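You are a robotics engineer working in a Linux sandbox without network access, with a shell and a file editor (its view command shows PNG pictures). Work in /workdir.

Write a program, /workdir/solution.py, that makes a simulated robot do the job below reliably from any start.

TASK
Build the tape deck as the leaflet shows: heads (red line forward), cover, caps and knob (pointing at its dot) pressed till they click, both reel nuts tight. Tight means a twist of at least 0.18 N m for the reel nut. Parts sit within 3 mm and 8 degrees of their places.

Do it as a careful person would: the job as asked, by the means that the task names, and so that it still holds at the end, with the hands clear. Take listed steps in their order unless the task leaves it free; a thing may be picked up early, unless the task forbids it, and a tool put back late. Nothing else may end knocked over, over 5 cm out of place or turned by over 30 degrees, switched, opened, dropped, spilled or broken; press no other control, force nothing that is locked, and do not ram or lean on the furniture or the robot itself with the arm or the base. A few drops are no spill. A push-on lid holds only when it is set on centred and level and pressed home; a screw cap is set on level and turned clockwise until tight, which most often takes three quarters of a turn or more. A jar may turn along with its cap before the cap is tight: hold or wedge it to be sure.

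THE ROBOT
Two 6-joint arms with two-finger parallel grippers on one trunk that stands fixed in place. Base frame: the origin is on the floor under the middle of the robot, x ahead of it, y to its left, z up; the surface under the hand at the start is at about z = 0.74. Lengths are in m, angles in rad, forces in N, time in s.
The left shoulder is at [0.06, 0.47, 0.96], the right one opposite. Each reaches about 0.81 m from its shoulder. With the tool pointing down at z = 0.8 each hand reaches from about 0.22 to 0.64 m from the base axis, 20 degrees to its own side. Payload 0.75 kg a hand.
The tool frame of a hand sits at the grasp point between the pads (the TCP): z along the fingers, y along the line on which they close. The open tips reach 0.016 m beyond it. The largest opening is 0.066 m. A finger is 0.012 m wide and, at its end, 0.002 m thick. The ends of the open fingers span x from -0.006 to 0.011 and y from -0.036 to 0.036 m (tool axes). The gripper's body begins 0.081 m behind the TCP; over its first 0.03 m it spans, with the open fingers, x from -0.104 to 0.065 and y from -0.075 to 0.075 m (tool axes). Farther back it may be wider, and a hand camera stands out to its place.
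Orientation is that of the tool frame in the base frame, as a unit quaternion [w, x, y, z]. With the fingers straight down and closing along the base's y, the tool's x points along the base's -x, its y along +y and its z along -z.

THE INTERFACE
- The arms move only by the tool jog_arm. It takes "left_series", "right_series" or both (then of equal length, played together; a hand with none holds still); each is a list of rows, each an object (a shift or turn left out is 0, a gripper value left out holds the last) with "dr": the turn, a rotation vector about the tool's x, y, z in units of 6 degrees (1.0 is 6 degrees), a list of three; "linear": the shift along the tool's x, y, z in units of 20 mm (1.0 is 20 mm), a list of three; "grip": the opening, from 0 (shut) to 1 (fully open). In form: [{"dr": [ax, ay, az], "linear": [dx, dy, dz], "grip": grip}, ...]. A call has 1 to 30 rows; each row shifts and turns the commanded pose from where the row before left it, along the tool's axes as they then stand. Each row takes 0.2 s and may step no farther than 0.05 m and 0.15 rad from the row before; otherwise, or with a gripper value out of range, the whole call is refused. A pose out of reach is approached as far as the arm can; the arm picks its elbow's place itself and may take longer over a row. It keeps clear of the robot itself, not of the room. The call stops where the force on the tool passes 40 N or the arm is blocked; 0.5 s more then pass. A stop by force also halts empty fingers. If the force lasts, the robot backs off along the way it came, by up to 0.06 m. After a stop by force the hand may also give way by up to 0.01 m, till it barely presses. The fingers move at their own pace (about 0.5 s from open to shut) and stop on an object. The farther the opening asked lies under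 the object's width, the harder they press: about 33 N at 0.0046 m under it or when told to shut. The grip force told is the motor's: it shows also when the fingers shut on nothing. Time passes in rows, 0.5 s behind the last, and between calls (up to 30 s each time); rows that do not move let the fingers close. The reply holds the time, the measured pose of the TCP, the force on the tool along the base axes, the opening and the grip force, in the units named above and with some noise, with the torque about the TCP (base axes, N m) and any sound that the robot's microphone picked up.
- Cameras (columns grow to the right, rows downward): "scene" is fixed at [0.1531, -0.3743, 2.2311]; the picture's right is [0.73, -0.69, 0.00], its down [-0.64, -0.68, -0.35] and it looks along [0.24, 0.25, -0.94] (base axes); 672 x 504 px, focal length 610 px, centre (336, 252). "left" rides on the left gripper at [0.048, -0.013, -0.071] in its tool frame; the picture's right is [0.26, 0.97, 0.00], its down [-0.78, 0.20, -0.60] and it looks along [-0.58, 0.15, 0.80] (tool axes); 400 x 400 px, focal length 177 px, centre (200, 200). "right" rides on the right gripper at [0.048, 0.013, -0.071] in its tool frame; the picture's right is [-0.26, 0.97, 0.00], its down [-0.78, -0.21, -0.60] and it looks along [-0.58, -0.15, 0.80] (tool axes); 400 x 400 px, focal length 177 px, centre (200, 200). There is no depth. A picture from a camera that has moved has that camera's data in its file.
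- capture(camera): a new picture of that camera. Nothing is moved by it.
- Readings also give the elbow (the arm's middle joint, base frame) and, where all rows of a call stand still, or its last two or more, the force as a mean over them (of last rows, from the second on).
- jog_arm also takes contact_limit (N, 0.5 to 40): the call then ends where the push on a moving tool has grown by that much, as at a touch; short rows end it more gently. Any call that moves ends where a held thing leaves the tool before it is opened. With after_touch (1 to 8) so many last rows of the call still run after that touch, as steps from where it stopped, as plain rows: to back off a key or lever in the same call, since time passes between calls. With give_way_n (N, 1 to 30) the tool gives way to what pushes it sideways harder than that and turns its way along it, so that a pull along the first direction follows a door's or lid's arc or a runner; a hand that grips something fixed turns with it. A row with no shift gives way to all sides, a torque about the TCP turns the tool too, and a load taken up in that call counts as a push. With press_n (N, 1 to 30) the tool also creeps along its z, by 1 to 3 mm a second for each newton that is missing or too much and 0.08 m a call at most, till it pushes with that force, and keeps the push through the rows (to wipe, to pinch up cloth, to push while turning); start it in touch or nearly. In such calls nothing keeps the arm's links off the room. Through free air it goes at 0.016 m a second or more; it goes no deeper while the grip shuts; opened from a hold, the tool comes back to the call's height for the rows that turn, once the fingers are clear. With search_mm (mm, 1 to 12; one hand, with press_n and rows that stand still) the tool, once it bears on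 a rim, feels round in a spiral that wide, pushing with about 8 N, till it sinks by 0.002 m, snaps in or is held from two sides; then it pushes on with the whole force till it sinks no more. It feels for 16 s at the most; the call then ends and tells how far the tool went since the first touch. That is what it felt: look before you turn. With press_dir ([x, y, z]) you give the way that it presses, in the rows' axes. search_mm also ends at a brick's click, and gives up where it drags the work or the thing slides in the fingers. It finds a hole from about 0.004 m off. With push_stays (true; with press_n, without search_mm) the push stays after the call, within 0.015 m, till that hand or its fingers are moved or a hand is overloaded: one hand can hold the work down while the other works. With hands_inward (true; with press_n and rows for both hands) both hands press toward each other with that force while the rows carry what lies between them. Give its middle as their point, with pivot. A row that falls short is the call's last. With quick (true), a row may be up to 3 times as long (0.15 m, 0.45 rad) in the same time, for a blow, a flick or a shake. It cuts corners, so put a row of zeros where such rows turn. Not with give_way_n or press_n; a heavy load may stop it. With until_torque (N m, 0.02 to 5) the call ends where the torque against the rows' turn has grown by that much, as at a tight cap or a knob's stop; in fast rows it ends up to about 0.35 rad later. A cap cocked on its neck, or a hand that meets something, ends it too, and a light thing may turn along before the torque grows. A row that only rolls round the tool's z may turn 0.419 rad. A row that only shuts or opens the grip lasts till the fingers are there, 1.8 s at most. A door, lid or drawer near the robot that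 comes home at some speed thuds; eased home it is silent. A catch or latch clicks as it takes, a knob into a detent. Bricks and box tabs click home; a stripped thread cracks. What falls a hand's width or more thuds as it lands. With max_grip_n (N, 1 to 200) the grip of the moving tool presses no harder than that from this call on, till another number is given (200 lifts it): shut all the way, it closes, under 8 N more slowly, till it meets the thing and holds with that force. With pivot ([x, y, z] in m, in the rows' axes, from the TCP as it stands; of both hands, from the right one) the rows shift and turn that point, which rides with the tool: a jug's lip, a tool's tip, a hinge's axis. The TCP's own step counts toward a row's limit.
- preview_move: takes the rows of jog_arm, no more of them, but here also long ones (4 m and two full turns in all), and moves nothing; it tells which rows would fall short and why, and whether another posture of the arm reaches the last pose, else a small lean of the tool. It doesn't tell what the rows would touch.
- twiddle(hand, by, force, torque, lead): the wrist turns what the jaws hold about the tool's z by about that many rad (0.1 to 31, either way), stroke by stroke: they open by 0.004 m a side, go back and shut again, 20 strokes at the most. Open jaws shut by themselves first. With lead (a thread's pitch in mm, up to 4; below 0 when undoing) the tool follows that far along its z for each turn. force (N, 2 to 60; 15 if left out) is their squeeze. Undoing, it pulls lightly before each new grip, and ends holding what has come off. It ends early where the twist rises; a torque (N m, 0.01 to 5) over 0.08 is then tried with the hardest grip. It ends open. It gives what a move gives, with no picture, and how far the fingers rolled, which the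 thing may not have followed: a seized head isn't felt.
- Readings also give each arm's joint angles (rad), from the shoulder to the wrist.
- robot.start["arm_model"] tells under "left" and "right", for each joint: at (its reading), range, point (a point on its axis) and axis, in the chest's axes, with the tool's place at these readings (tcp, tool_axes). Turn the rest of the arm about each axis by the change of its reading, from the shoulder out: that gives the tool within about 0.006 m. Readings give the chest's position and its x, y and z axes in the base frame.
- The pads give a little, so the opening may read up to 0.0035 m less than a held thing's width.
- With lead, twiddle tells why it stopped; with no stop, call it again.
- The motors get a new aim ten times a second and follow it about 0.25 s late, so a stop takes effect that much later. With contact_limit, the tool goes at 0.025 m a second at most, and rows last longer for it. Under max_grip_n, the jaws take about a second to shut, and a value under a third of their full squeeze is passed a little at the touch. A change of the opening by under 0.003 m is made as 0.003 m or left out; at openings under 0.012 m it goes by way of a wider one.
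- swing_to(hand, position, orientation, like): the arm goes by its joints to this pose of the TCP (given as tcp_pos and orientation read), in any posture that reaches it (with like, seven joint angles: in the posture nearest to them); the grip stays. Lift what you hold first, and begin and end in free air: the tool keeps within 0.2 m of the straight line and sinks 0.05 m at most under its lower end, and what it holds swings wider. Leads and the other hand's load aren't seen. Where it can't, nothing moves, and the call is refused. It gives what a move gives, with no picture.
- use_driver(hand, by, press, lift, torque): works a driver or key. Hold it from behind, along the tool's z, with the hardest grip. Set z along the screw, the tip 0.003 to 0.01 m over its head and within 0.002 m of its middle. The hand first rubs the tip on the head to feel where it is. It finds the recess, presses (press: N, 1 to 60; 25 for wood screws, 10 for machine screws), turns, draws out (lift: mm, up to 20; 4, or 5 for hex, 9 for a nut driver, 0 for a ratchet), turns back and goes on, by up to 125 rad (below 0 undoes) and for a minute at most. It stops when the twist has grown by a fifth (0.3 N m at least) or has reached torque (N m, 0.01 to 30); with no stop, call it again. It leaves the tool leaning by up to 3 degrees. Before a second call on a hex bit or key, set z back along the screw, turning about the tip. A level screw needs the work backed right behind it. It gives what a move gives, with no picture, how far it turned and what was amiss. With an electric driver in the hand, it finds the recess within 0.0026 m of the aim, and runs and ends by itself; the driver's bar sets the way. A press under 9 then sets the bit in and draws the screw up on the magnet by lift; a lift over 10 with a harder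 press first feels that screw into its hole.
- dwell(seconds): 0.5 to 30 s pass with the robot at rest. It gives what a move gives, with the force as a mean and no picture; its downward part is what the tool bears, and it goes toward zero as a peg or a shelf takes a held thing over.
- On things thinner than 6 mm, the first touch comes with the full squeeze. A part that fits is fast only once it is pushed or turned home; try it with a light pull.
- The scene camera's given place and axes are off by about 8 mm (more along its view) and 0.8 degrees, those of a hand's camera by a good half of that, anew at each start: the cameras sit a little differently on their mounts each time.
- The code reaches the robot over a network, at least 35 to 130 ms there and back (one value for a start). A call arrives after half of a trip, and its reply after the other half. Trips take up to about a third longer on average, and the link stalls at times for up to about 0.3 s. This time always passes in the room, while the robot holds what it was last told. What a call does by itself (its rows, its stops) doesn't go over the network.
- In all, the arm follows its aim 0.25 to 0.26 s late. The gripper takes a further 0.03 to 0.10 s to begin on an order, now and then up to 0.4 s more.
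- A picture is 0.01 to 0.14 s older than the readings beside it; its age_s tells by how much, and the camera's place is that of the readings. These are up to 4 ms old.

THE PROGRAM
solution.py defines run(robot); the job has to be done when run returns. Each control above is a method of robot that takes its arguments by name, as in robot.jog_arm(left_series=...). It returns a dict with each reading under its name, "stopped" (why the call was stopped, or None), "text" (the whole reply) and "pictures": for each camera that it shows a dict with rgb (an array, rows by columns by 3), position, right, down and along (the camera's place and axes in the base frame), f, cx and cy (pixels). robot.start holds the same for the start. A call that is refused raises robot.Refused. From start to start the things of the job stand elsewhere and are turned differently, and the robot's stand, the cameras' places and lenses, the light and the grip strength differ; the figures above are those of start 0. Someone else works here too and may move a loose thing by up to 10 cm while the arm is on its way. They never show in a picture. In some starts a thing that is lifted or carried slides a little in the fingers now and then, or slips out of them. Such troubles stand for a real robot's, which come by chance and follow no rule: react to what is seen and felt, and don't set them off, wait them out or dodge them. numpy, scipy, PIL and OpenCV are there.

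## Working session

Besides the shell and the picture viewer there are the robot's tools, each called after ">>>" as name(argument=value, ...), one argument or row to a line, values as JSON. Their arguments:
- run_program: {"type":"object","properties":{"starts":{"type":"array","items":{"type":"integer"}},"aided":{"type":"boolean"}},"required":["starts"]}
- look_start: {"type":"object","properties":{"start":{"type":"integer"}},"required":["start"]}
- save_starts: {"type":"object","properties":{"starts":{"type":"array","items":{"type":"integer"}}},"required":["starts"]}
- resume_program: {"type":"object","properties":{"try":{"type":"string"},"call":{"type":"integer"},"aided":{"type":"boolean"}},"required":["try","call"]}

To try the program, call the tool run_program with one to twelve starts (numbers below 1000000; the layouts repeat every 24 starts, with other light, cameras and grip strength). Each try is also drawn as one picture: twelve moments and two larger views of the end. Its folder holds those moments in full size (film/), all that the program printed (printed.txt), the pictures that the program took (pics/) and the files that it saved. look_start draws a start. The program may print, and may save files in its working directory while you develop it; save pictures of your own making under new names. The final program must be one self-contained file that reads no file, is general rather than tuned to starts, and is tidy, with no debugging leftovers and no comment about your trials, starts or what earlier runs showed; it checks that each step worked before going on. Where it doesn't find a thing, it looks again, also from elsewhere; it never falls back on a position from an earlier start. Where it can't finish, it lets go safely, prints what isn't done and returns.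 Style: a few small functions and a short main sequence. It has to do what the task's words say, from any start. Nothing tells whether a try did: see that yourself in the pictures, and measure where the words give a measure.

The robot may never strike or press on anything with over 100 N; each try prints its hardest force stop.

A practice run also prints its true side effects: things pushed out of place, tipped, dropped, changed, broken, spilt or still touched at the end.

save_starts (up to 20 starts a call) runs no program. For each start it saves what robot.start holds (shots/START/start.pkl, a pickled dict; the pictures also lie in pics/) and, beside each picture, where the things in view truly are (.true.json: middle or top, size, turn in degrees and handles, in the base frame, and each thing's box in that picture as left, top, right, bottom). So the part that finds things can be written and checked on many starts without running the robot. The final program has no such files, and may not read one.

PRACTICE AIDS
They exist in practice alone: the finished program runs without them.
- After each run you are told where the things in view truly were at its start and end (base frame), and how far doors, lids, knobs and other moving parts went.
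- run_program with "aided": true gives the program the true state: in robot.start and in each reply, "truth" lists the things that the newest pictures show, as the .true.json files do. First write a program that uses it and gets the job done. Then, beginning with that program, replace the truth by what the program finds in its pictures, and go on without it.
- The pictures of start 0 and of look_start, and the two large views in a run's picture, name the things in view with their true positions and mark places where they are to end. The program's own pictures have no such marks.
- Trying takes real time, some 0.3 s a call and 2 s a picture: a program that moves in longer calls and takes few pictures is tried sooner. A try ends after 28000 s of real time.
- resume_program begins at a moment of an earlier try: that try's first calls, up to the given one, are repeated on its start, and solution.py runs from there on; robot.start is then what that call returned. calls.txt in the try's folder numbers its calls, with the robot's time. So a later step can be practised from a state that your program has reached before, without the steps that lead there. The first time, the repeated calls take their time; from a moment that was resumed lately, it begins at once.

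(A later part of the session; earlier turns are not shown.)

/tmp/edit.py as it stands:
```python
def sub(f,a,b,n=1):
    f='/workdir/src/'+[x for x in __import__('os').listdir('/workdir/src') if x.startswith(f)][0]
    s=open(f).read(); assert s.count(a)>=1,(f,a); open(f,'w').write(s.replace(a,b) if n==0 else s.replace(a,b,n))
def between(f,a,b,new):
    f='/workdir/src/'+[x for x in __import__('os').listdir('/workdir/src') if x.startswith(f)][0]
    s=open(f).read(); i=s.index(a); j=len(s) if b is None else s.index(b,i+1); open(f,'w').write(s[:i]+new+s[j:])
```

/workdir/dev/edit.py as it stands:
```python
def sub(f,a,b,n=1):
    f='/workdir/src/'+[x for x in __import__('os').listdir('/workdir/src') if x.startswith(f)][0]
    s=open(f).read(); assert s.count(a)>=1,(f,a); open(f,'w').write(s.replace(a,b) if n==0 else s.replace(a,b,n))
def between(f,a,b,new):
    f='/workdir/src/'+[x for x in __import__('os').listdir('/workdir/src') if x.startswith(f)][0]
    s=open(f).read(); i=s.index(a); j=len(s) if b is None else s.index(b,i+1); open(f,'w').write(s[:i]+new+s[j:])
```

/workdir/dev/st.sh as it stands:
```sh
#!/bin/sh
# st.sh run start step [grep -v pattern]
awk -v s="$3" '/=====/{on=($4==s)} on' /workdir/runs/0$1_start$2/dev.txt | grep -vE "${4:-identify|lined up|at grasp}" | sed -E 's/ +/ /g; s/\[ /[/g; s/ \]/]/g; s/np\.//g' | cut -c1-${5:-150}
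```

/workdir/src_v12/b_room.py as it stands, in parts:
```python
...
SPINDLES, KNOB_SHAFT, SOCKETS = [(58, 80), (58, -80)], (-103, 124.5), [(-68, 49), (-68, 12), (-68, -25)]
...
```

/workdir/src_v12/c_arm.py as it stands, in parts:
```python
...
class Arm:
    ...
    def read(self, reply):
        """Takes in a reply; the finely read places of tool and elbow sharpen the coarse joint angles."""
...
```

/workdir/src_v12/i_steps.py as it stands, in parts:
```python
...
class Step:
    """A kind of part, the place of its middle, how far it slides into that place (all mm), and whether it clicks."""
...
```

```bash
cd /workdir && cat src/h_plan.py src/i_steps.py
```

```text
# ---------------------------------------------------------------- choosing grasps

HOVER = 55 * MM
SPACE = np.array([5, 2.5]) * MM     # room left beside a part by the open fingers: as a rule, and at the least
REGRASP = 2.5
AT_TIP = shift(-TIP_MIDDLE, 0, -TIP)


class Grasps:
    """Tool poses in a part's frame, each with the width that it spans and its cost; at a rim they come from the side."""

    def __init__(self, frames, widths, costs=0., at_rim=False):
        self.frames, self.widths, self.costs, self.at_rim = frames, np.broadcast_to(widths, len(frames)), costs, at_rim


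def flank_grasps(kind):
    """Fingers on two flanks, pitched about the line on which they close, and reaching more or less far down."""
    shape = SHAPES[kind]
    sides = {'knob': turn(EZ, np.arange(0, 360, 15) * DEG), 'cover': shift(z=14 * MM) @ YAWS[[9, 27]]}.get(kind, YAWS[:1])
    if kind.endswith('head'):
        sides = np.r_[YAWS[::9], shift(z=-4 * MM) @ turn(EX, [np.pi / 2, -np.pi / 2])]
    side, pitch, depth = grid(range(len(sides)), np.arange(-180, 180, 7.5 if shape.is_round else 10) * DEG, [-.3, .1, .4, .7])
    frames = sides[side] @ turn(EY, np.pi + pitch) @ shift(z=depth * min(shape.size[2] / 2, .01)) @ AT_TIP
    widths = shape.size[0] if shape.is_round else np.ptp(frames[:, :3, 1] @ shape.hull.T, axis=1)
    return Grasps(frames, widths, .7 - depth + 3 * (abs(frames[:, 2, 1]) > .5) * (1.7 - depth))


def hub_grasps(kind):
    """The fingertips in two of a reel's windows, as deep as the tape lets them, on either side of its hub."""
    depth = 2 * MM if kind == 'full reel' else 5 * MM
    spin, pitch = grid([0, np.pi], np.arange(-50, 51, 5) * DEG)
    corner = shift(x=5 * MM * np.clip(pitch / (25 * DEG), -1, 1))
    frames = shift(1.2 * depth + MM, 0, 6 * MM - depth) @ turn(EZ, spin) @ turn(EY, np.pi + pitch) @ corner @ AT_TIP
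    over_spokes = -pitch * np.cos(spin)
    return Grasps(frames, 42 * MM, 6 * ramp(over_spokes, 20 * DEG, 45 * DEG))


def rim_grasps():
    """A reel's rim between the fingers, best at a spoke; they slope down towards the hub to keep the hand off the table."""
    spin, slope, side = grid(np.arange(-60, 60, 5) * DEG, np.radians([25, 29, 33, 38]), [np.pi / 2, -np.pi / 2])
    width = 12 * MM * (1 + np.sin(slope)) / np.cos(slope)
    frames = (turn(EZ, np.pi + spin) @ shift(-63.5 * MM, 0, -6 * MM) @ turn(EY, np.pi / 2 + slope)
              @ shift(-width / 2, 0, 12 * MM) @ turn(EZ, side) @ AT_TIP)
    return Grasps(frames, width, 3 * slope + ramp(abs(spin), 5 * DEG, 20 * DEG), True)


def rim_holds():
    """How the reel lies between the fingers once it is lifted, its far side drooping a little."""
    frames = shift(-42 * MM, 0, 2 * MM) @ turn(EY, 93 * DEG) @ turn(EZ, [np.pi / 2, -np.pi / 2]) @ AT_TIP
    return Grasps(frames, 12 * MM, at_rim=True)


def fingertip_pushes():
    """The shut fingers with their lowest corner just over a point."""
    pitch, roll = grid(np.arange(-45, 46, 7.5) * DEG, np.radians([-30, -15, 0, 15, 30]))
    frames = shift(z=3 * MM) @ turn(EX, roll) @ turn(EY, np.pi + pitch) @ shift(x=4 * MM * np.sign(pitch)) @ AT_TIP
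    return Grasps(frames, 0., 3 * abs(roll))


def spun(pose):
    """The turn about a round part's axis that brings its y level."""
    return turn(EZ, np.arctan2(pose[2, 1], pose[2, 0]))


def alike(kind, pose):
    """All poses in which the part looks and works the same."""
    if not SHAPES[kind].is_round or kind == 'knob':
        return pose[None]
    if kind in REELS:
        return pose @ YAWS[::12]
    poses = pose @ spun(pose) @ YAWS
    return poses if kind in ONE_WAY_UP or pose[2, 2] > .9 else np.r_[poses, poses @ turn(EX, np.pi)]


class Reaches:
    """How the arm can get at a part in each of some poses with each of some grasps."""

    def __init__(self, arm, poses, grasps, room, slantwise=False, load=None):
        """The hand comes and goes from above or, if it may, slantwise along its fingers; load is the part's hull."""
        self.arm, self.grasps, self.poses, self.room = arm, grasps, poses, room
        size = len(poses), len(grasps.frames)
        self.cost, self.q = np.full(size, np.inf), np.zeros(size + (6,), np.float32)
        self.way, self.space = np.zeros(size + (3,), np.float32), np.zeros(size)
        steep = (poses[:, 2, :3] @ grasps.frames[:, :3, 2].T < -.42) & (abs(poses[:, 2, :3] @ grasps.frames[:, :3, 1].T) < .55)
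        wrists = grasps.frames[:, :3, 3] - HAND * grasps.frames[:, :3, 2]
        near = np.array([norm(place(pose, wrists) - arm.cal[:3], axis=1) < norm(ELBOW) + FOREARM + .01 for pose in poses])
        options = np.argwhere(near & (steep | grasps.at_rim))
        for batch in np.array_split(options, len(options) // 1000 + 1):
            for slanted_way in [True] if grasps.at_rim else [False, True][:1 + slantwise]:
                self.consider(*batch.T, slanted_way, load)

    def posture(self, tools, ways):
        """The better wrist posture for each tool pose and the way to it, with its cost."""
        q = self.arm.solve(tools)
        cost = strain(q)
        for way in [ways, EZ][:1 + self.grasps.at_rim]:
            over = self.arm.solve(frame(p=HOVER * way) @ tools)
            cost = np.maximum(cost, strain(over)) + np.where(abs(q - over).max(-1) < .7, 0, np.inf)
        return q[np.arange(len(q)), cost.argmin(1)], cost.min(1)

    def leeway(self, tools, ways, width, loads):
        """The space that the fingers have beside the part on their way; zero where something is in that way."""
        room, i, space = self.room, np.arange(len(tools)), np.zeros(len(tools))
        for height in (0, .01, .02, .035, HOVER):
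            lift = frame(p=height * ways[i])
            free = room.fingers(lift @ tools[i], OPEN if height == HOVER else width + 2 * SPACE[1])
            if height in (0, HOVER):
                free = np.minimum(free, room.clearance(lift @ tools[i], width))
            if loads is not None and height:
                free = np.minimum(free, room.above(place(lift, loads[i]), 0).min(-1))
            i = i[free > MM]
        roomy = np.min([room.fingers(frame(p=h * ways[i]) @ tools[i], width + 2 * SPACE[0], 2) for h in (0, .015)], 0) > MM
        space[i] = np.where(roomy, *SPACE)
        return space

    def consider(self, p, g, slantwise, load):
        tools = self.poses[p] @ self.grasps.frames[g]
        ways = -tools[:, :3, 2] if slantwise else np.broadcast_to(EZ, (len(p), 3))
        q, cost = self.posture(tools, ways)
        if not self.grasps.at_rim:
            gaze = angle_between(-tools[:, 2, :3], self.arm.mount()[:3, 2])
            cost += 2.4 * (1 + tools[:, 2, 2]) + 4 * abs(tools[:, 2, 1]) + .3 * gaze ** 2 + slantwise
        space = np.zeros(len(p))
        for width in np.unique(self.grasps.widths.round(4)):
            i = np.nonzero((cost < self.cost[p, g]) & (abs(self.grasps.widths[g] - width) < 1e-4))[0]
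            space[i] = self.leeway(tools[i], ways[i], width, None if load is None else place(self.poses[p[i]], load))
        cost += np.select([space == SPACE[0], space > 0], [0, 1.2], np.inf)
        cost[space > 0] += ramp(self.room.body(tools[space > 0], 6), .012, 0)
        i = cost < self.cost[p, g]
        self.cost[p[i], g[i]], self.q[p[i], g[i]], self.way[p[i], g[i]], self.space[p[i], g[i]] = cost[i], q[i], ways[i], space[i]

    def best(self, extra=0.):
        """The cheapest move, given what else each pose or grasp costs."""
        total = self.cost + extra
        return Move(self, np.unravel_index(total.argmin(), total.shape), total.min())


class Move:
    """One way for an arm to get at a part; the empty hand comes and goes along way."""

    def __init__(self, reaches, index, cost):
        self.arm, self.cost, self.pose, self.q = reaches.arm, cost, reaches.poses[index[0]].copy(), np.float64(reaches.q[index])
        self.grasp, self.width = reaches.grasps.frames[index[1]], reaches.grasps.widths[index[1]]
        self.way, self.opening = reaches.way[index], self.width + 2 * reaches.space[index]
        self.at_rim = reaches.grasps.at_rim

    def tool(self, offset=np.zeros(3)):
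        return frame(p=offset) @ self.pose @ self.grasp


def cheapest(moves):
    return min(moves, key=lambda move: move.cost)


def free_places(part, room, arms, yaws):
    """Spots to put a part down, near it or within both arms' reach, and at which yaws it has room; a nut stays off the deck."""
    half = part.shape.size[:2] / 2 + 5 * MM
    x, y = grid(np.arange(room.edge, .2, .01), np.arange(-.6, .61, .01))
    spots = np.c_[x, y, np.where(over_deck(np.c_[x, y]) & (part.kind != 'reel nut'), 0, TABLE)]
    footprints = place(yaws, box_points(*np.c_[-half, half] / MM, (0, 0), 10))
    level = np.array([(abs(room.above(spots[:, None] + F, 2)) < MM).all(1) & (x + F[:, 0].min() > room.edge + .012)
                      for F in footprints]).T
    crowding = sum(ramp(room.above(spots[:, None] + circle(half[0] + r, 20), 2), 0, -r - .005).mean(1) for r in (.005, .02, .04))
    left, right = (np.maximum(norm(spots[:, :2] - arm.cal[:2], axis=1), .5) for arm in arms)
    distances = [norm(spots[:, :2] - part.middle[:2], axis=1), np.maximum(left, right) + over_deck(spots),
                 np.maximum(left, right + .06), np.maximum(left + .06, right), np.maximum(left, right) + ~over_deck(spots)]
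    chosen = np.unique([np.where(level.any(1), d + .25 * crowding - .03 * level.mean(1), np.inf).argmin() for d in distances])
    return spots[chosen], level[chosen]


def stop_ways(part):
    """The ways in which a part may be put down between two grasps, upright first."""
    ways = rests(part.kind)
    if part.kind.endswith('head'):
        return [ways[1], *ways[3:]]
    if part.pose[2, 2] > .9 or part.kind in REELS:
        return ways[:1]
    spin = inv(spun(part.pose)) if part.kind == 'knob' else np.eye(4)
    return ways[:1] + [lying(part.shape, turn(EY, angle) @ spin) for angle in (np.pi / 2, -np.pi / 2)]


class Plan:
    """The cheapest ways to bring a part to its goal, putting it down between grasps where one grasp won't do."""

    def __init__(self, arms, part, step, room, whim=0.):
        """With whim, chance has a say among grasps that are nearly as good as the best."""
        self.arms, self.part, self.room, self.whim, self.stops = arms, part, room, whim, None
        self.grasps = hub_grasps(part.kind) if part.kind in REELS else flank_grasps(part.kind)
        self.goals = [shift(z=h) @ step.poses for h in step.releases]
        if part.kind == 'full reel' and part.on_stand():
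            self.grasps, self.goals = rim_holds(), [shift(z=h * MM) @ step.poses for h in (11.5, 12.5, 13.5)]
        self.onward = {arm: self.to_goal(arm, self.grasps, self.goals[::2])[0] for arm in arms}

    def to_goal(self, arm, grasps, goals):
        """What it costs each grasp to end at the goal or just above it, and the best move of all."""
        options = [(Reaches(arm, poses, grasps, self.room), 250 * (poses[0, 2, 3] - goals[0][0, 2, 3])) for poses in goals]
        return np.min([r.cost.min(0) + extra for r, extra in options], 0), cheapest(r.best(extra) for r, extra in options)

    def add_stops(self):
        """Works out, for places to put the part down, what it costs to go on from them."""
        ways, yaws = stop_ways(self.part), YAWS[::2]
        spots, level = free_places(self.part, self.room, self.arms, yaws)
        self.stops = np.concatenate([frame(p=spot) @ yaws @ way for spot in spots for way in ways])
        self.cramped = np.where(np.repeat(level, len(ways), 0), 0, np.inf).reshape(-1, 1)
        costs = {arm: Reaches(arm, self.stops, self.grasps, self.room).cost + self.cramped for arm in self.arms}
        for _ in range(3):
            self.after = REGRASP + np.min([(costs[a] + self.grasps.costs + self.onward[a]).min(1) for a in self.arms], 0)
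            if len(self.goals[0]) > 1:
                upright = self.after.reshape(-1, len(yaws))[::len(ways)]
                upright[:] = upright.min(1, keepdims=True)
            for arm in self.arms:
                self.onward[arm] = np.minimum(self.onward[arm], (costs[arm] + self.after[:, None]).min(0))

    def first_move(self):
        part, grasps = self.part, rim_grasps() if self.grasps.at_rim else self.grasps
        loose = part.shape.hull if part.middle[2] < TRAY + 2 * MM else None
        reaches = [Reaches(arm, alike(part.kind, part.pose), grasps, self.room, loose is not None, loose) for arm in self.arms]
        chance = self.whim * RANDOM.random(reaches[0].cost.shape) ** .1
        while True:
            move = cheapest(r.best(grasps.costs + chance + np.resize(self.onward[r.arm], len(grasps.frames))) for r in reaches)
            if self.stops is not None or grasps.at_rim or move.cost < 2 + REGRASP:
                break
            self.add_stops()
        return move

    def to_stop(self, arm, held):
        if self.stops is None:
            self.add_stops()
        after = np.minimum(self.after, 30)[:, None] + self.cramped
        return cheapest(Reaches(arm, shift(z=h) @ self.stops, held, self.room).best(after + 250 * h) for h in (0, 1.5 * MM, 3 * MM))

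    def next_move(self, move, finish=True):
        """Where to take the part that is held as in that move, and whether that is its goal."""
        held = Grasps(move.grasp[None], move.width, at_rim=move.at_rim)
        final = best = self.to_goal(move.arm, held, self.goals)[1]
        if not held.at_rim and (final.cost > 2 + REGRASP or self.stops is not None or not finish):
            best = cheapest([self.to_stop(move.arm, held)] + [final] * finish)
        if np.isinf(best.cost):
            raise Trouble(f'no place for the {self.part.kind}')
        return best, best is final


def touch_moves(arms, part, room, whim, offsets):
    """The cheapest ways to set the shut fingertips on a part's top, at each of some offsets from its middle."""
    pushes, moves = fingertip_pushes(), []
    for arm, spot in product(arms, np.r_[part.middle[:2], part.top()] + offsets):
        reaches = Reaches(arm, frame(p=spot) @ YAWS, pushes, room, len(offsets) > 1)
        cost = reaches.cost + pushes.costs
        order = np.argsort(cost + whim * RANDOM.random(cost.shape), axis=None)[:min(40, np.isfinite(cost).sum())]
        moves += [Move(reaches, index, cost[index]) for index in zip(*np.unravel_index(order, cost.shape))]
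    if not moves:
        raise Unreachable('there is no way to get at it')
    return moves


def best_drag(plan):
    """A touch on a part, best behind its middle lest it tip, and a free shift from there that makes it easiest to grasp."""
    part, room, offsets = plan.part, plan.room, circle(1, 24)[:, None] * np.arange(1, 16)[:, None] * .01
    moves = touch_moves(plan.arms, part, room, 5, np.r_[[[0, 0, 0]], circle(.22 * part.shape.size[0], 8)])
    middles, costs = part.middle + offsets, []
    open_ground = ((room.above(offsets[:, :, None] + place(part.pose, .7 * part.shape.hull), 0) > 0).all(-1)
                   & (room.above(middles + .03 * unit(offsets), 0) < .03) & (middles[..., 0] > room.edge + .04))
    for move in moves:
        tools, ahead = frame(p=offsets) @ move.tool(), unit(offsets) @ (move.pose[:3, 3] - part.middle)
        free = (open_ground & (ahead < MM) & (room.fingers(tools, 0) > 2 * MM) & (room.body(tools) > 7 * MM)
                & (abs(move.arm.solve(tools) - move.q).max(-1) < .8).any(-1))
        cost = move.cost + 6 * ramp(room.body(tools, 6), .025, .005) + 3 * ramp(ahead, -4 * MM, 0)
        costs.append(np.maximum.accumulate(np.where(free, cost, np.inf), 1)[:, 2::3])
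    possible = np.isfinite(costs).any(0)
    ends, costs = offsets[:, 2::3][possible], np.array(costs)[:, possible]
    if not len(ends):
        raise Unreachable('it is hemmed in')
    poses = np.concatenate(frame(p=ends)[:, None] @ alike(part.kind, part.pose)[::3])
    ease = sum(np.exp(-(Reaches(arm, poses, plan.grasps, room).cost + plan.onward[arm]) / 2) for arm in plan.arms)
    ease = ease.reshape(len(ends), -1).sum(1)
    if ease.any():
        worth = np.log(ease + 1e-30) - 15 * norm(ends, axis=1) - .5 * costs.min(0)
    else:
        worth = .5 * norm(ends, axis=1) - norm(part.middle + ends - moves[0].arm.cal[:3], axis=1)
    return moves[costs[:, worth.argmax()].argmin()], ends[worth.argmax()]


def turning_move(arms, poses, room):
    """The cheapest grasp on the knob that can follow it through all these poses."""
    grasps, moves = flank_grasps('knob'), []
    for reaches in (Reaches(arm, poses, grasps, room) for arm in arms):
        smooth = abs(np.diff(reaches.q, axis=0)).max((0, 2)) < .3
        first = (np.arange(len(poses)) == 0)[:, None]
        moves.append(reaches.best(np.where(first & smooth, reaches.cost.max(0) + grasps.costs, np.inf)))
    if np.isinf(cheapest(moves).cost):
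        raise Trouble('no way to turn the knob')
    return cheapest(moves)


def pulling_move(arm, spindle, room):
    """The cheapest grasp low on a spindle, best with one finger before it and one behind it."""
    grasps, poses = flank_grasps('spindle'), frame(p=np.r_[spindle, 15] * MM) @ YAWS
    move = Reaches(arm, poses, grasps, room).best(3 * grasps.costs + 5 * abs(poses[:, :1, 0]))
    if np.isinf(move.cost):
        raise Trouble('no way to slide the deck')
    return move


def screw_stroke(arms, pose, room):
    """The longest clockwise sweep round a nut, as the move that begins it and the joint angles along it."""
    grasps, options = flank_grasps('reel nut'), []
    poses = pose @ YAWS[::-1]
    for arm in arms:
        reaches = Reaches(arm, poses, grasps, room)
        for first, g in np.argwhere(np.isfinite(reaches.cost)):
            turns = (first + np.arange(13)) % len(poses)
            q, cost = reaches.q[turns, g], reaches.cost[turns, g]
            steps = np.argmin(np.r_[np.isfinite(cost[1:]) & (abs(np.diff(q, axis=0)).max(1) < .45), False])
            if steps:
                options.append((cost[:steps + 1].mean() + grasps.costs[g] + 20 / steps, reaches, (first, g), steps))
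    if not options:
        raise Trouble('no way to turn the nut')
    cost, reaches, index, steps = min(options, key=lambda option: option[0])
    return Move(reaches, index, cost), steps * 10 * DEG


# ---------------------------------------------------------------- the leaflet's steps

POSTS = GUIDE_POSTS + [PINCH_POST]
NUT_TIGHT = 37 * MM


class Step:
    """A kind of part, the place of its middle, how far it slides into that place (all mm), and whether it clicks."""

    def __init__(self, kind, spot, height, slide, clicks=False):
        self.kind, self.goal, self.slide, self.clicks = kind, frame(p=np.r_[spot, height] * MM), slide * MM, clicks
        self.poses = self.goal @ YAWS if kind in REELS else alike(kind, self.goal)
        self.home = NUT_TIGHT if kind == 'reel nut' else height * MM
        self.releases = np.array([-2.5, 0, 2.5] if clicks else [0, 1.5, 3] if slide < 20 else [0, 2.5, 5, 7.5]) * MM

    def askew(self, pose):
        """By what angle a part at this place is turned from how it belongs."""
        return angle_between(self.poses[:, :3, 0], pose[:3, 0]).min()

    def pushes(self, pose):
        """How often it is worth pushing on a part at this place before it is taken up again."""
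        stuck = self.kind == 'cover' and pose[2, 3] > self.home + 4 * MM
        return 0 if self.askew(pose) > 6 * DEG else 1 if stuck else 4


STEPS = ([Step(kind, socket, 20, 8, True) for kind, socket in zip(('erase head', 'record head', 'play head'), SOCKETS)]
         + [Step('cover', SOCKETS[1], 17.5, 30, True), Step('knob', KNOB_SHAFT, 10, 10.5, True)]
         + [Step('spacer', post, 5, 33) for post in POSTS]
         + [Step(kind, post, 17, 23) for kind, post in zip(('guide roller', 'guide roller', 'pinch roller'), POSTS)]
         + [Step('cap', post, 30.5, 9, True) for post in POSTS]
         + [Step('reel table', spindle, 8, 37) for spindle in SPINDLES]
         + [Step(kind, spindle, 22, 21) for kind, spindle in zip(REELS, SPINDLES)]
         + [Step('reel nut', spindle, 44, 2.5) for spindle in SPINDLES])
```

```bash
cd /workdir; for d in runs/031* runs/038* runs/041*; do [ -f $d/dev.txt ] && { echo -n "$(basename $d): "; sed -n '/===== 3 /,/===== 4/p' $d/dev.txt | grep -E "searched|pressed|pushed|examined" | sed -E 's/^ *[0-9]+ +[0-9]+ //; s/ +/ /g; s/\] \[.*/]/; s/score.*//' | tr '\n' ';' | cut -c1-420; echo; }; done
```

```text
031_start100: searched False [ 0.04 -1.36 0.99] sank;pressed True [ 1.51 -4.83 -7.18];examined cover [ 0.5 0.4 0.76 0. 0. -0.3 ] ;

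031_start101: searched False [ 0.89 -0.76 0.82] sank;pressed True [ 2.31 -3.94 -5.64];examined cover [ 0.61 0.76 -0.12 0. 0. -0.23] ;

031_start102: searched False [ 2.51 -2.26 -0.81] sank;pressed True [ 3.12 -4.45 -7.23];examined cover [0.09 0.63 0.37 0. 0. 0.43] ;

031_start104: searched False [ 1.42 -1.4 2.59] sank;pressed True [ 2.15 -3.68 -3.83];examined cover [0.43 0.67 0.47 0. 0. 0.28] ;

031_start105: searched False [ 1.9 -1.67 2.27] sank;pressed True [ 1.7 -3.54 -2.06];examined cover [ 1.53 1.23 0.44 0. 0. -0.07] ;

031_start106: searched False [ 0.99 -3.73 -0.38] sank;pressed True [ 3.08 -5.9 -8.39];examined cover [0.77 0.06 0.21 0. 0. 0.65] ;

031_start109: searched False [ 0.58 -1.35 3.53] sank;pressed False [ 0.64 -3.11 1.93];examined cover [ 0.91 -0.4 2.08 0. 0. 0.1 ] ;pushed home True [-0.5 -1.26 -3.23];examined cover [ 0.93 0.11 0.54 0. 0. -0.27] ;

031_start111: searched False [ 0.92 -0.93 2.39] sank;pressed True [ 0.64 -1.9 -1.37];examined cover [ 0.15 0.05 0.89 0. 0. -0.37] ;

031_start96: searched False [2.79 0.49 1.64] sank;pressed False [ 2.5 1.48 -2.88];examined cover [ 1.5 0.45 1.49 0. 0. -0.52] ;pushed home True [-1.04 -0.37 -2.43];examined cover [ 0.73 0.86 0.12 0. 0. -0.41] ;

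031_start98: searched False [ 1.57 -1.81 1.54] sank;pressed True [ 3.56 -3.92 -7.72];examined cover [ 0.88 -1.49 -0.05 0. 0. 0.1 ] ;

038_start107: searched False [1.73 7.94 4.93] sank;pressed False [ 3.84 9.04 -1.91];examined cover [3. 3.87 4.6 0. 0. 2.79] ;searched False [1.75 3.85 3.52] sank;pressed False [ 3.93 5.2 -1.91];examined cover [-0.11 2.4 7.57 0. 0. 1.63] ;pushed home False [-0.86 -0.6 -3.32];examined cover [-0.13 2.28 7.42 0. 0. 1.99] ;pushed home False [ 1.23 1.32 -3.32];examined cover [-0.2 3.34 6.99 0. 0. 1.29] ;pushed home False [ 0.67 -0.88 -2

038_start110: searched False [ 0.81 -1.13 0.88] sank;pressed True [ 2.49 -3.01 -9.17];examined cover [ 0.36 -0.24 1.02 0. 0. 0.32] ;

038_start112: searched False [2.09 4.33 3.13] sank;pressed False [3.94 1. 3.04];examined cover [2.58 4.39 6.35 0. 0. 2.53] ;searched False [1.37 1.03 1.01] sank;pressed True [ 2.14 1.85 -6.23];examined cover [0.4 1.01 0.14 0. 0. 0.06] ;

038_start113: searched False [0.45 1.04 1.31] sank;pressed True [ 1.88 -1.01 -1.85];examined cover [-0.29 0.51 -0.29 0. 0. -0.15] ;

038_start114: searched False [ 2.09 -1.29 0.42] sank;pressed True [ 3.55 -3.29 -8.95];examined cover [0.24 0.48 0.17 0. 0. 0.03] ;

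038_start115: searched False [2.23 0.03 0.57] sank;pressed True [ 2. 0.72 -5.89];examined cover [1.03 0.36 0.88 0. 0. 0.53] ;

038_start116: 
038_start117: searched False [ 1.13 -1.06 1.07] sank;pressed True [ 2.2 -3.22 -3.56];examined cover [ 1.42 0.67 0.09 0. 0. -0.01] ;

038_start118: searched False [ 1.69 -0.43 1.23] sank;pressed True [ 2.15 -2.42 -4.07];examined cover [ 0.91 0.44 0.52 0. 0. -0.21] ;

038_start119: searched False [ 1.79 -5.3 4.92] sank;pressed False [ 1.93 -7.58 4.27];examined cover [ 1. -3.11 8.05 0. 0. -1.61] ;pushed home False [-0.45 -1.67 -2.97];examined cover [ 1.55 -2.84 5.99 0. 0. -1.15] ;pushed home False [ 0.3 -0.16 -0.3 ];examined cover [ 2.59 -2.6 4.71 0. 0. -0.69] ;pushed home False [-3.9 -3.49 -0.14];examined cover [ 2.32 -3.55 5.04 0. 0. -0.42] ;examined cover [ 3.92 -1.36 5.9 0. 0. -1.55] ;search

038_start97: 
038_start99: 
041_start120: 
041_start121: 
041_start122: 
041_start123: searched False [ 2.61 -6.81 4.7 ] sank;pressed False [ 3.71 -9.29 3.48];examined cover [ 2.19 -3.97 7.46 0. 0. -0.77] ;searched False [ 3.96 1.38 -5.27] sank;pressed False [ 5.1 2.26 -5.96];examined cover [-0.77 1.26 1.77 0. 0. -0.12] ;pushed home True [-0.4 -1.46 -2.6 ];examined cover [ 0.59 1.4 0.93 0. 0. -0.46] ;

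041_start124: searched False [ 1.21 -1.31 1.08] sank;pressed True [ 1.15 -3.31 -2.87];examined cover [ 0.7 0.74 0.32 0. 0. -0.21] ;

041_start125: searched False [ 2.95 -3.99 -0.03] sank;pressed True [ 2.5 -7.05 -9.24];examined cover [ 0.13 -0.14 1.54 0. 0. 0.38] ;

041_start126: searched False [ 1.03 -0.45 0.4 ] sank;pressed True [ 2.58 -3.46 -6.06];examined cover [0.18 0.32 1.04 0. 0. 0.02] ;

041_start127: 
041_start128: searched False [ 1.89 -1.32 0.02] sank;pressed True [ 3.83 -4.4 -7.65];examined cover [0.76 0.9 0.62 0. 0. 0.44] ;

041_start129: searched False [ 2.94 -4.63 4.07] sank;pressed False [ 3.83 -9.67 2.88];examined cover [ 2.42 -1.03 8.33 0. 0. -2.54] ;pushed home False [-1.12 -0.75 -3.56];examined cover [ 2.99 -1.24 7.81 0. 0. -2.98] ;searched False [0.48 7.49 7.05] sank;pressed False [ 2.98 8.31 -3.84];examined cover [0.58 4.36 7.31 0. 0. 1.15] ;searched False [-1.89 2.3 10.29] sank;pressed False [-0.89 2.94 8.23];examined cover [-2.49 2.11 10.83

041_start130: 
041_start131: searched False [1.62 5.78 3.79] sank;pressed False [ 2.94 6.31 -2.82];examined cover [-0.04 2.74 7.37 0. 0. 1.61] ;pushed home False [ 0.8 0.76 -3.15];examined cover [0.51 3.34 6.73 0. 0. 1.18] ;searched False [ 0.44 -2.4 1.86] sank;pressed True [ 3.37 -0.63 -6.27];examined cover [ 0.69 1.45 -0.22 0. 0. 0.35] ;
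```

```bash
cd /workdir && cat src/b_room.py src/e_kinds.py
```

```text
# ---------------------------------------------------------------- the deck, the gripper and room to move

PLATE = np.array([134.6, 161.7]) * MM
TABLE, TABLE_EDGE = -74.5 * MM, -235 * MM
GUIDE_POSTS, PINCH_POST, CAPSTAN = [(-40, 138), (-40, -138)], (-92, -94), (-69, -94)
SPINDLES, KNOB_SHAFT, SOCKETS = [(58, 80), (58, -80)], (-103, 124.5), [(-68, 49), (-68, 12), (-68, -25)]
OPEN, TIP, TIP_MIDDLE = 66 * MM, 15.5 * MM, 3 * MM
PLATFORM = np.array([.11, -.13])    # front and top of the robot's platform, from a shoulder


def box_points(xs, ys, zs, step=1000):
    """Points on the faces of a box given in mm."""
    axes = [np.linspace(a, b, int(np.ceil((b - a) / s)) + 1) for (a, b), s in zip((xs, ys, zs), np.broadcast_to(step, 3))]
    P = np.stack(grid(*axes), -1)
    return P[((P == P.min(0)) | (P == P.max(0))).any(1)] * MM


def finger_points(width):
    """Points on both fingers at an opening, shape (2, n, 3)."""
    z = np.array([15.5, 12, 8, 3, -3, -10, -18, -27, -37, -50, -64])
    back = np.minimum(15.5 - z, 67)
    low, high, inner, outer = -2 - .38 * back, 8 + .3 * back, .08 * back, 2 + .39 * back
    P = np.concatenate([np.c_[low + a * (high - low), width / 2 / MM + y, z] for a in (0, .3, .7, 1) for y in (inner, outer)])
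    return np.stack([P, P * [1, -1, 1]]) * MM


BODY = np.concatenate([box_points((-18, 18), (-75, 75), (-100, -76), (18, 14, 24)),
                       box_points((40, 65), (-28, 28), (-100, -80), (13, 14, 20)),
                       box_points((-35, 25), (-25, 25), (-220, -110), (60, 25, 28)),
                       place(shift(-.106, 0, -.099) @ turn(EY, 25 * DEG), box_points((0, 66), (-25, 25), (-25, 0), (17, 13, 25)))])
HULL = np.r_[BODY[::3], box_points((-35, 25), (-25, 25), (-230, -220)), finger_points(OPEN)[:, [11, 18, 20, 77, 84, 86]].reshape(-1, 3)]


def clear_of_self(tools):
    """Whether the gripper keeps off the arm's own column and platform, for tool poses in the shoulder's frame."""
    x, y, z = np.moveaxis(place(tools, HULL), -1, 0)
    column = x ** 2 + y ** 2 + np.maximum(z + .03, 0) ** 2
    platform = np.maximum(x - PLATFORM[0], 0) ** 2 + np.maximum(z - PLATFORM[1], 0) ** 2
    return ((column > .11 ** 2) & (platform > .014 ** 2)).all(-1)


class Room:
    """Height maps of all that the gripper must keep off."""
    CELL, HALF = 1.5 * MM, np.array([.6, .85])

    def __init__(self, solids, roofs=(), edge=TABLE_EDGE):
        """Solids are point sets, taken as their outlines from above at their greatest height; roofs have room below."""
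        self.roofs, self.edge, heights = roofs, edge, np.full(np.int32(2 * self.HALF / self.CELL), TABLE, np.float32)
        for points in sorted(solids, key=lambda P: P[:, 2].max()):
            outline = cv2.convexHull(np.int32(((points[:, :2] + self.HALF) / self.CELL)[:, ::-1] * 16 - 8))
            cv2.fillConvexPoly(heights, outline, float(points[:, 2].max()), cv2.LINE_8, 4)
        self.maps = {k: cv2.dilate(heights, np.ones((2 * k + 1,) * 2)) for k in (0, 1, 2, 6)}

    def above(self, points, margin):
        """Height of points over what lies within a margin of so many cells."""
        x, y, z = (np.float32(points[..., k]) for k in range(3))
        heights = self.maps[margin]
        i, j = (np.clip(np.int32((a + np.float32(half)) / self.CELL), 0, n - 1) for a, half, n in zip((x, y), self.HALF, heights.shape))
        free = z - heights.take(i * heights.shape[1] + j)
        for (a, b, level), radius, half in self.roofs:
            under = (x - a) ** 2 + (y - b) ** 2 < (radius + margin * self.CELL) ** 2
            free[under] = np.minimum(free[under], abs(z[under] - level) - half)
        return free

    def fingers(self, tools, width, margin=1):
        return self.above(place(tools, finger_points(width).reshape(-1, 3)), margin).min(-1)

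    def body(self, tools, margin=2):
        return self.above(place(tools, BODY), margin).min(-1)

    def clearance(self, tools, width, load=None):
        """Least height of the gripper (and of the points it carries) over things, for each tool pose."""
        free = np.minimum(self.fingers(tools, width), self.body(tools))
        return free if load is None else np.minimum(free, self.above(place(tools, load), 1).min(-1))


def block(xs, ys, top):
    return box_points(xs, ys, (top - 1, top))


def disc(x, y, radius, top):
    a = np.arange(16) * np.pi / 8
    return np.c_[x + radius * np.cos(a), y + radius * np.sin(a), np.full(16, top)] * MM


DECK = ([block((-135, 135), (-170, 170), 0), block((-88, -48), (-46, 70), 10), disc(*CAPSTAN, 4, 25),
         disc(*KNOB_SHAFT, 3, 12)] + [disc(*p, 3, 33) for p in GUIDE_POSTS + [PINCH_POST]]
        + [disc(*p, 4, 37) for p in SPINDLES])


# ---------------------------------------------------------------- what the parts look like (sizes in mm)

def circle(radius, count=20):
    a = np.arange(count) * 2 * np.pi / count
    return np.c_[np.cos(a), np.sin(a), 0 * a] * radius


def rows(*columns):
    """Table whose columns are points, directions or numbers, repeated where only one is given."""
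    columns = [np.atleast_2d(np.asarray(c, np.float32)) for c in columns]
    count = max(len(c) for c in columns)
    return np.hstack([np.broadcast_to(c, (count, c.shape[1])) for c in columns])


class Shape:
    """Edges (point, piece, the two faces' normals, worth inside the outline) and painted spots (point, normal, area)."""

    def __init__(self, size, paint, is_round, mirror=False):
        """A mirror shows its paint only where it reflects what is above."""
        self.size, self.paint, self.is_round, self.mirror = np.array(size) * MM, paint, is_round, mirror
        self.edges, self.spots = np.zeros((0, 13), np.float32), {}
        half = np.array(size) / 2
        self.scale = np.sqrt(size[0] * size[1]) * MM
        if is_round:
            self.hull = np.r_[circle(half[0], 12) + half[2] * EZ, circle(half[0], 12) - half[2] * EZ] * MM
        else:
            self.hull = box_points(*np.c_[-half, half])

    def edge(self, points, pieces, one, other, worth=1.):
        self.edges = np.r_[self.edges, rows(points * MM, pieces * MM, one, other, worth)]
        return self

    def spot(self, paint, points, normal, area, neutral=.5):
        """Adds spots that count for a pose where the paint shows more than neutral, else against it."""
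        points = np.atleast_2d(points)
        new = rows(points * MM, normal, area * MM ** 2 / len(points), neutral)
        self.spots[paint] = np.r_[self.spots.get(paint, new[:0]), new]
        return self

    def ring(self, radius, z, normal, other, worth=1., count=20):
        around = circle(1, count)
        return self.edge(around * radius + z * EZ, np.cross(EZ, around) * radius * 2 * np.pi / count, normal, other, worth)

    def band(self, paint, inner, outer, z, normal, worth=1., neutral=.5, count=10):
        radii = np.sqrt(inner ** 2 + (outer ** 2 - inner ** 2) * np.array([.2, .65]))
        points = np.r_[circle(radii[0], count), place(turn(EZ, np.pi / count), circle(radii[1], count))] + z * EZ
        return self.spot(paint, points, normal, worth * np.pi * (outer ** 2 - inner ** 2), neutral)


def cylinder(diameter, height, paint, holes=(0, 0), hub=0, mirror=False):
    """A round part with holes of these diameters in top and bottom."""
    shape, r, around = Shape((diameter, diameter, height), paint, True, mirror), diameter / 2, circle(1)
    for up, hole in zip((EZ, -EZ), holes):
        z = up[2] * height / 2
        shape.ring(r, z, up, around, .7).band(paint, max(hole, hub) / 2 + .5, r, z, up)
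        if hole:
            shape.ring(hole / 2, z, up, up, count=10).band('hole', 0, hole * .4, z, up, 3, .3, 2)
        if hub:
            shape.ring(hub / 2, z, up, up, count=10).band('brass', hole / 2 + 1, hub / 2, z, up, 2, count=5)
        before, after = (place(turn(EZ, a), around) for a in (-np.pi / 20, np.pi / 20))
        shape.edge(around * r + z / 2 * EZ, EZ * height / 2, before, after, 0)
        shape.spot(paint, around[::2] * r + z / 2 * EZ, around[::2], np.pi * r * height)
    return shape


def cuboid(size, paint, bevel=0., mirror=False, count=5):
    shape, half = Shape(size, paint, False, mirror), np.array(size) / 2
    t = (np.arange(count)[:, None] + .5) / count * 2 - 1
    for a, b, c in (np.roll(np.eye(3), k, 0) for k in range(3)):
        for i, j in ((1, 1), (1, -1), (-1, 1), (-1, -1)):
            shape.edge((i * a + j * b + t * c) * (half - .3 * bevel), 2 * c * half / count, i * a, j * b, .5)
        u, v = np.array(grid([-.65, 0, .65], [-.65, 0, .65]))[..., None]
        for i in (1, -1):
            shape.spot(paint, (u * a + v * b + i * c) * half, i * c, 4 * (a @ half) * (b @ half))
    return shape


def painted_line(shape, paint, start, end, normal, worth):
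    """A thin line that stands out from what is beside it."""
    points = np.linspace(start, end, 6)
    beside = 3.5 * unit(np.cross(normal, np.subtract(end, start)))
    shape.spot(paint, points, normal, worth, .15)
    return shape.spot(paint, np.r_[points + beside, points - beside], normal, -worth, 0)


def head(paint, mirror=False):
    shape = cuboid((22, 20, 20), paint, 2, mirror)
    painted_line(shape, 'red', (-10, 0, 10), (-2, 0, 10), EZ, 200)
    painted_line(shape, 'red', (-11, 0, -7), (-11, 0, 9), -EX, 300)
    plug = cuboid((8, 12, 8), 'green').spots['green']
    shape.spot('green', plug[:, :3] / MM - 14 * EZ, plug[:, 3:6], 1000, 0)
    shape.hull = np.r_[shape.hull, box_points((-4, 4), (-6, 6), (-18, -17))]
    return shape


def knob():
    return painted_line(cylinder(25, 17, 'black', (0, 5)), 'white', (2, 0, 9), (12, 0, 9), EZ, 300)


def cover():
    """A box that is open below and at the front."""
    shape = cuboid((48, 124.5, 35), 'teal', count=8)
    front = shape.edges[:, 0] < -23 * MM
    shape.edges[front & (shape.edges[:, 2] < -17 * MM), :3] += [0, 0, 31.5 * MM]
    spots = shape.spots['teal']
    spots[spots[:, 3] < -.5, 6:] *= [-.5, 1]
    return shape


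def reel(paint):
    """A hub and a rim joined by three spokes, the first along x."""
    shape = Shape((127, 127, 12), paint, True)
    shape.ring(63.7, 6, EZ, circle(1, 40), count=40).ring(3.4, 6, EZ, EZ, count=10).ring(63.7, -6, -EZ, circle(1, 40), count=40)
    shape.band(paint, 55, 63, 6, EZ, 2, count=20).band(paint, 6, 21, 6, EZ, 2)
    radii = np.linspace(26, 50, 4)[:, None]
    for spoke in (0, 120, 240):
        ways = turn(EZ, (spoke + np.array([-18.5, 18.5, -9, 9, 32, 50, 70, 88])) * DEG)[:, :3, 0]
        for way in ways[:2]:
            shape.edge(radii * way + 6 * EZ, 8 * way, EZ, EZ, .6)
        for radius in (22, 54):
            shape.edge(radius * ways[4:] + 6 * EZ, np.cross(EZ, ways[4:]) * radius * .36, EZ, EZ, .6)
        shape.spot(paint, (radii[1::2] * ways[2:4, None]).reshape(-1, 3) + 6 * EZ, EZ, 1200)
        shape.spot(paint, (radii[1:3] * ways[5:7, None]).reshape(-1, 3) + 6 * EZ, EZ, -1200)
    return shape


SHAPES = {
    'full reel': reel('steel'), 'empty reel': reel('blue'), 'cover': cover(),
    'reel table': cylinder(49.3, 16, 'black', (8, 8)), 'reel nut': cylinder(28, 18, 'red', (0, 8)),
    'cap': cylinder(15.6, 13, 'green', (0, 5)), 'guide roller': cylinder(26.6, 14, 'steel', (5.4, 5.4), mirror=True),
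    'pinch roller': cylinder(31.4, 14, 'black', (4.6, 4.6), 15.3), 'spacer': cylinder(16.3, 10, 'brass', (4.6, 4.6), mirror=True),
    'knob': knob(),
    'erase head': head('black'), 'record head': head('brass', True), 'play head': head('steel'),
    'left tray': cuboid((119, 189, 12), 'pine', count=8), 'right tray': cuboid((119, 209, 12), 'pine', count=8),
    'leaflet': cuboid((297, 420, 1), 'steel', count=12), 'stand': cylinder(72, 36, 'pine'), 'spindle': cylinder(14, 20, 'steel')}
```

```bash
cd /workdir && cat > /tmp/e.py <<'EOF'
exec(open('/workdir/dev/edit.py').read())
sub('i_', "Step('cover', SOCKETS[1], 17.5, 30, True)", "Step('cover', SOCKETS[1], 17.5, 10, True)")
EOF
python3 /tmp/e.py; dev/st.sh 41 123 2 'orient|identify' 170; grep -n -E "passed its limit|blocked" runs/041*start123/jog.txt runs/041*start128/jog.txt | cut -c1-330
```

```text
 215 449 ===== 2 play head
 225 476 inspected play head [75.38 370.12 -64.5] -> play head [76.23 369.9 -64.5] up [0. -1. 0.] score 1.60
 225 476 move left tool z [0.06 -0.16 -0.98] x [0.36 -0.92 0.17] way [0. 0. 1.] cost 5.0
 227 488 hover play head score 1.87 moved [-0.38 0.43 0.]
 232 497 at grasp, miss in tool [0.13 0.47 0.67 2.49 -0.34 1.49]
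 233 498 gripped 20.9 of 22.0 miss in tool [-0.25 1.03 0.85 0.43 -1.84 1.97]
 235 500 gauge 1.12 was 1.06 shift [0.31 0.01 0.14] turn [0. -1.56 -0.] w 20.9
 235 500 next False [-115. 100. 10.] up [0. -1. 0.] tool z [0.15 0.09 -0.98] cost 4.9
 238 510 gauge 0.79 was 0.68 shift [-0.25 0.03 1.18] turn [0. -0.19 -0.] w 20.9
 244 521 lined up False [0.29 1.65 0.89]
 245 522 set down [-0.46 1.29 1.07]
 256 541 inspected play head [-115. 100. 10.] -> play head [-115.05 101.51 10.] up [0. -1. 0.] score 1.00
 256 541 move right tool z [0.56 0.31 -0.77] x [-0.67 -0.37 -0.64] way [0. 0. 1.] cost 2.3
 259 553 hover play head score 0.55 moved [2.04 0.75 0.]
 266 565 at grasp, miss in tool [-0.4 0.24 -0.08 0.07 2.03 -2.03]
 267 566 gripped 20.9 of 22.0 miss in tool [-0.64 0.06 0.32 -0.3 -1.03 2.85]
 269 568 gauge 0.44 was 0.25 shift [-0.89 0.03 0.27] turn [0. -2.3 -0.] w 20.9
 269 568 next True [-68. -25. 20.] up [0. 0. 1.] tool z [0. 0.77 -0.64] cost 1.5
 271 573 gauge 0.79 was 0.76 shift [-0.13 0. -0.24] turn [-0. 0.22 -0.] w 20.9
 274 579 lined up True [-0.28 -0.38 14.02]
 275 590 searched False [0.13 0.16 -0.52] sank
 277 595 pressed False [-0.22 0.76 3.24] [-0.5, -0.5, 2.2]
 284 604 examined play head [0.09 -2.46 7.22 0. 0. 1.3] score 0.86
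 286 608 deck 1.00 [-0.07 0.78 -0. -0. 0. -0.5]
 295 630 pushed home False [1.31 -4.63 -6.24] [-0.9, -0.1, 2.2]
 301 641 examined play head [1.57 -3.87 4.35 0. 0. -5.2] score 0.60
 303 647 deck 1.00 [-0.12 0.27 -0. -0. 0. -0.38]
 311 667 inspected play head [-67.91 -27.46 27.22] -> play head [-66.37 -27.59 23.22] up [-0.98 0.12 -0.17] score 0.64
 311 667 move right tool z [-0.17 0.11 -0.98] x [-0.98 -0.02 0.17] way [0. 0. 1.] cost 6.7
 313 674 hover play head score 0.87 moved [-0.01 -1.42 0.]
 320 686 at grasp, miss in tool [0.61 -0.22 -0.92 0.22 6.47 1.58]
 321 688 gripped 19.1 of 20.0 miss in tool [1.18 1.61 -0.53 -5.83 6.1 2.49]
 323 689 gauge 0.61 was 0.52 shift [0.45 -0.04 -0.67] turn [0. -2.39 0.] w 19.1
 323 689 next False [-15. -50. 11.] up [-1. -0. 0.] tool z [-0. -0. -1.] cost 6.1
 325 693 gauge 0.51 was 0.40 shift [0.62 -0.03 -0.43] turn [0. -1.95 0.] w 19.1
 331 704 lined up False [0.74 2.05 6.93]
 332 706 set down [1.31 2.08 6.75]
 333 707 PRINT Trouble with the play head: the right hand has met something.
 333 707 TROUBLE the right hand has met something
 338 713 deck 1.00 [0.3 0.34 0. 0. -0. 0.49]
 346 732 inspected play head [-14.49 -51.05 10.] -> play head [-14.09 -48.57 18.] up [0. 0. 1.] score 0.56
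 346 732 move right tool z [0.17 -0. -0.98] x [0.98 -0. 0.17] way [0. 0. 1.] cost 1.4
 348 740 hover play head score 0.70 moved [-0.74 -0.55 0.]
 352 747 at grasp, miss in tool [2.2 1.05 -0.07 -1.97 2.33 7.43]
 353 748 gripped 20.9 of 22.0 miss in tool [1.96 1.25 0.18 -2.72 0.79 7.9]
 355 749 gauge 0.69 was 0.59 shift [-0.3 0.02 1.02] turn [-0. -0.49 -0.] w 20.9
 355 749 next True [-68. -25. 17.5] up [0. 0. 1.] tool z [0. 0.17 -0.98] cost 0.1
 358 759 gauge 0.68 was 0.55 shift [-0.08 0.04 1.02] turn [0. 0.6 -0.] w 20.9
 363 768 lined up True [-0.39 -0.51 13.19]
 365 787 searched True [0.01 -1.47 0.23] sank
 372 800 examined play head [0.32 -0.23 1.59 0. 0. 1.63] score 1.04
runs/041_start123/jog.txt:226:333 706.7 r grip 1  stopped in row 1 (right hand): the force on the tool passed its limit at 40 N (the readings are from after the stop); the commanded pose is now the measured one q [ 759  595 1484  -84 1096 2297] tip [-14.5  -49.83   1.05] w 29.9 F [0.1, 0.4, 1.6] T [0.05, -0.01, -0.02] G 0.0 | ri
runs/041_start128/jog.txt:900:1199 2701.4 r follow 2 {'contact_limit': 10} stopped in row 1 (right hand): the force on the tool passed its limit at 40 N (the readings are from after the stop); the commanded pose is now the measured one q [  544   717  1124  -165  1300 -1368] tip [ 58.83 -81.28  39.29] w 26.6 F [-0.9, -1.8, -0.6]
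```

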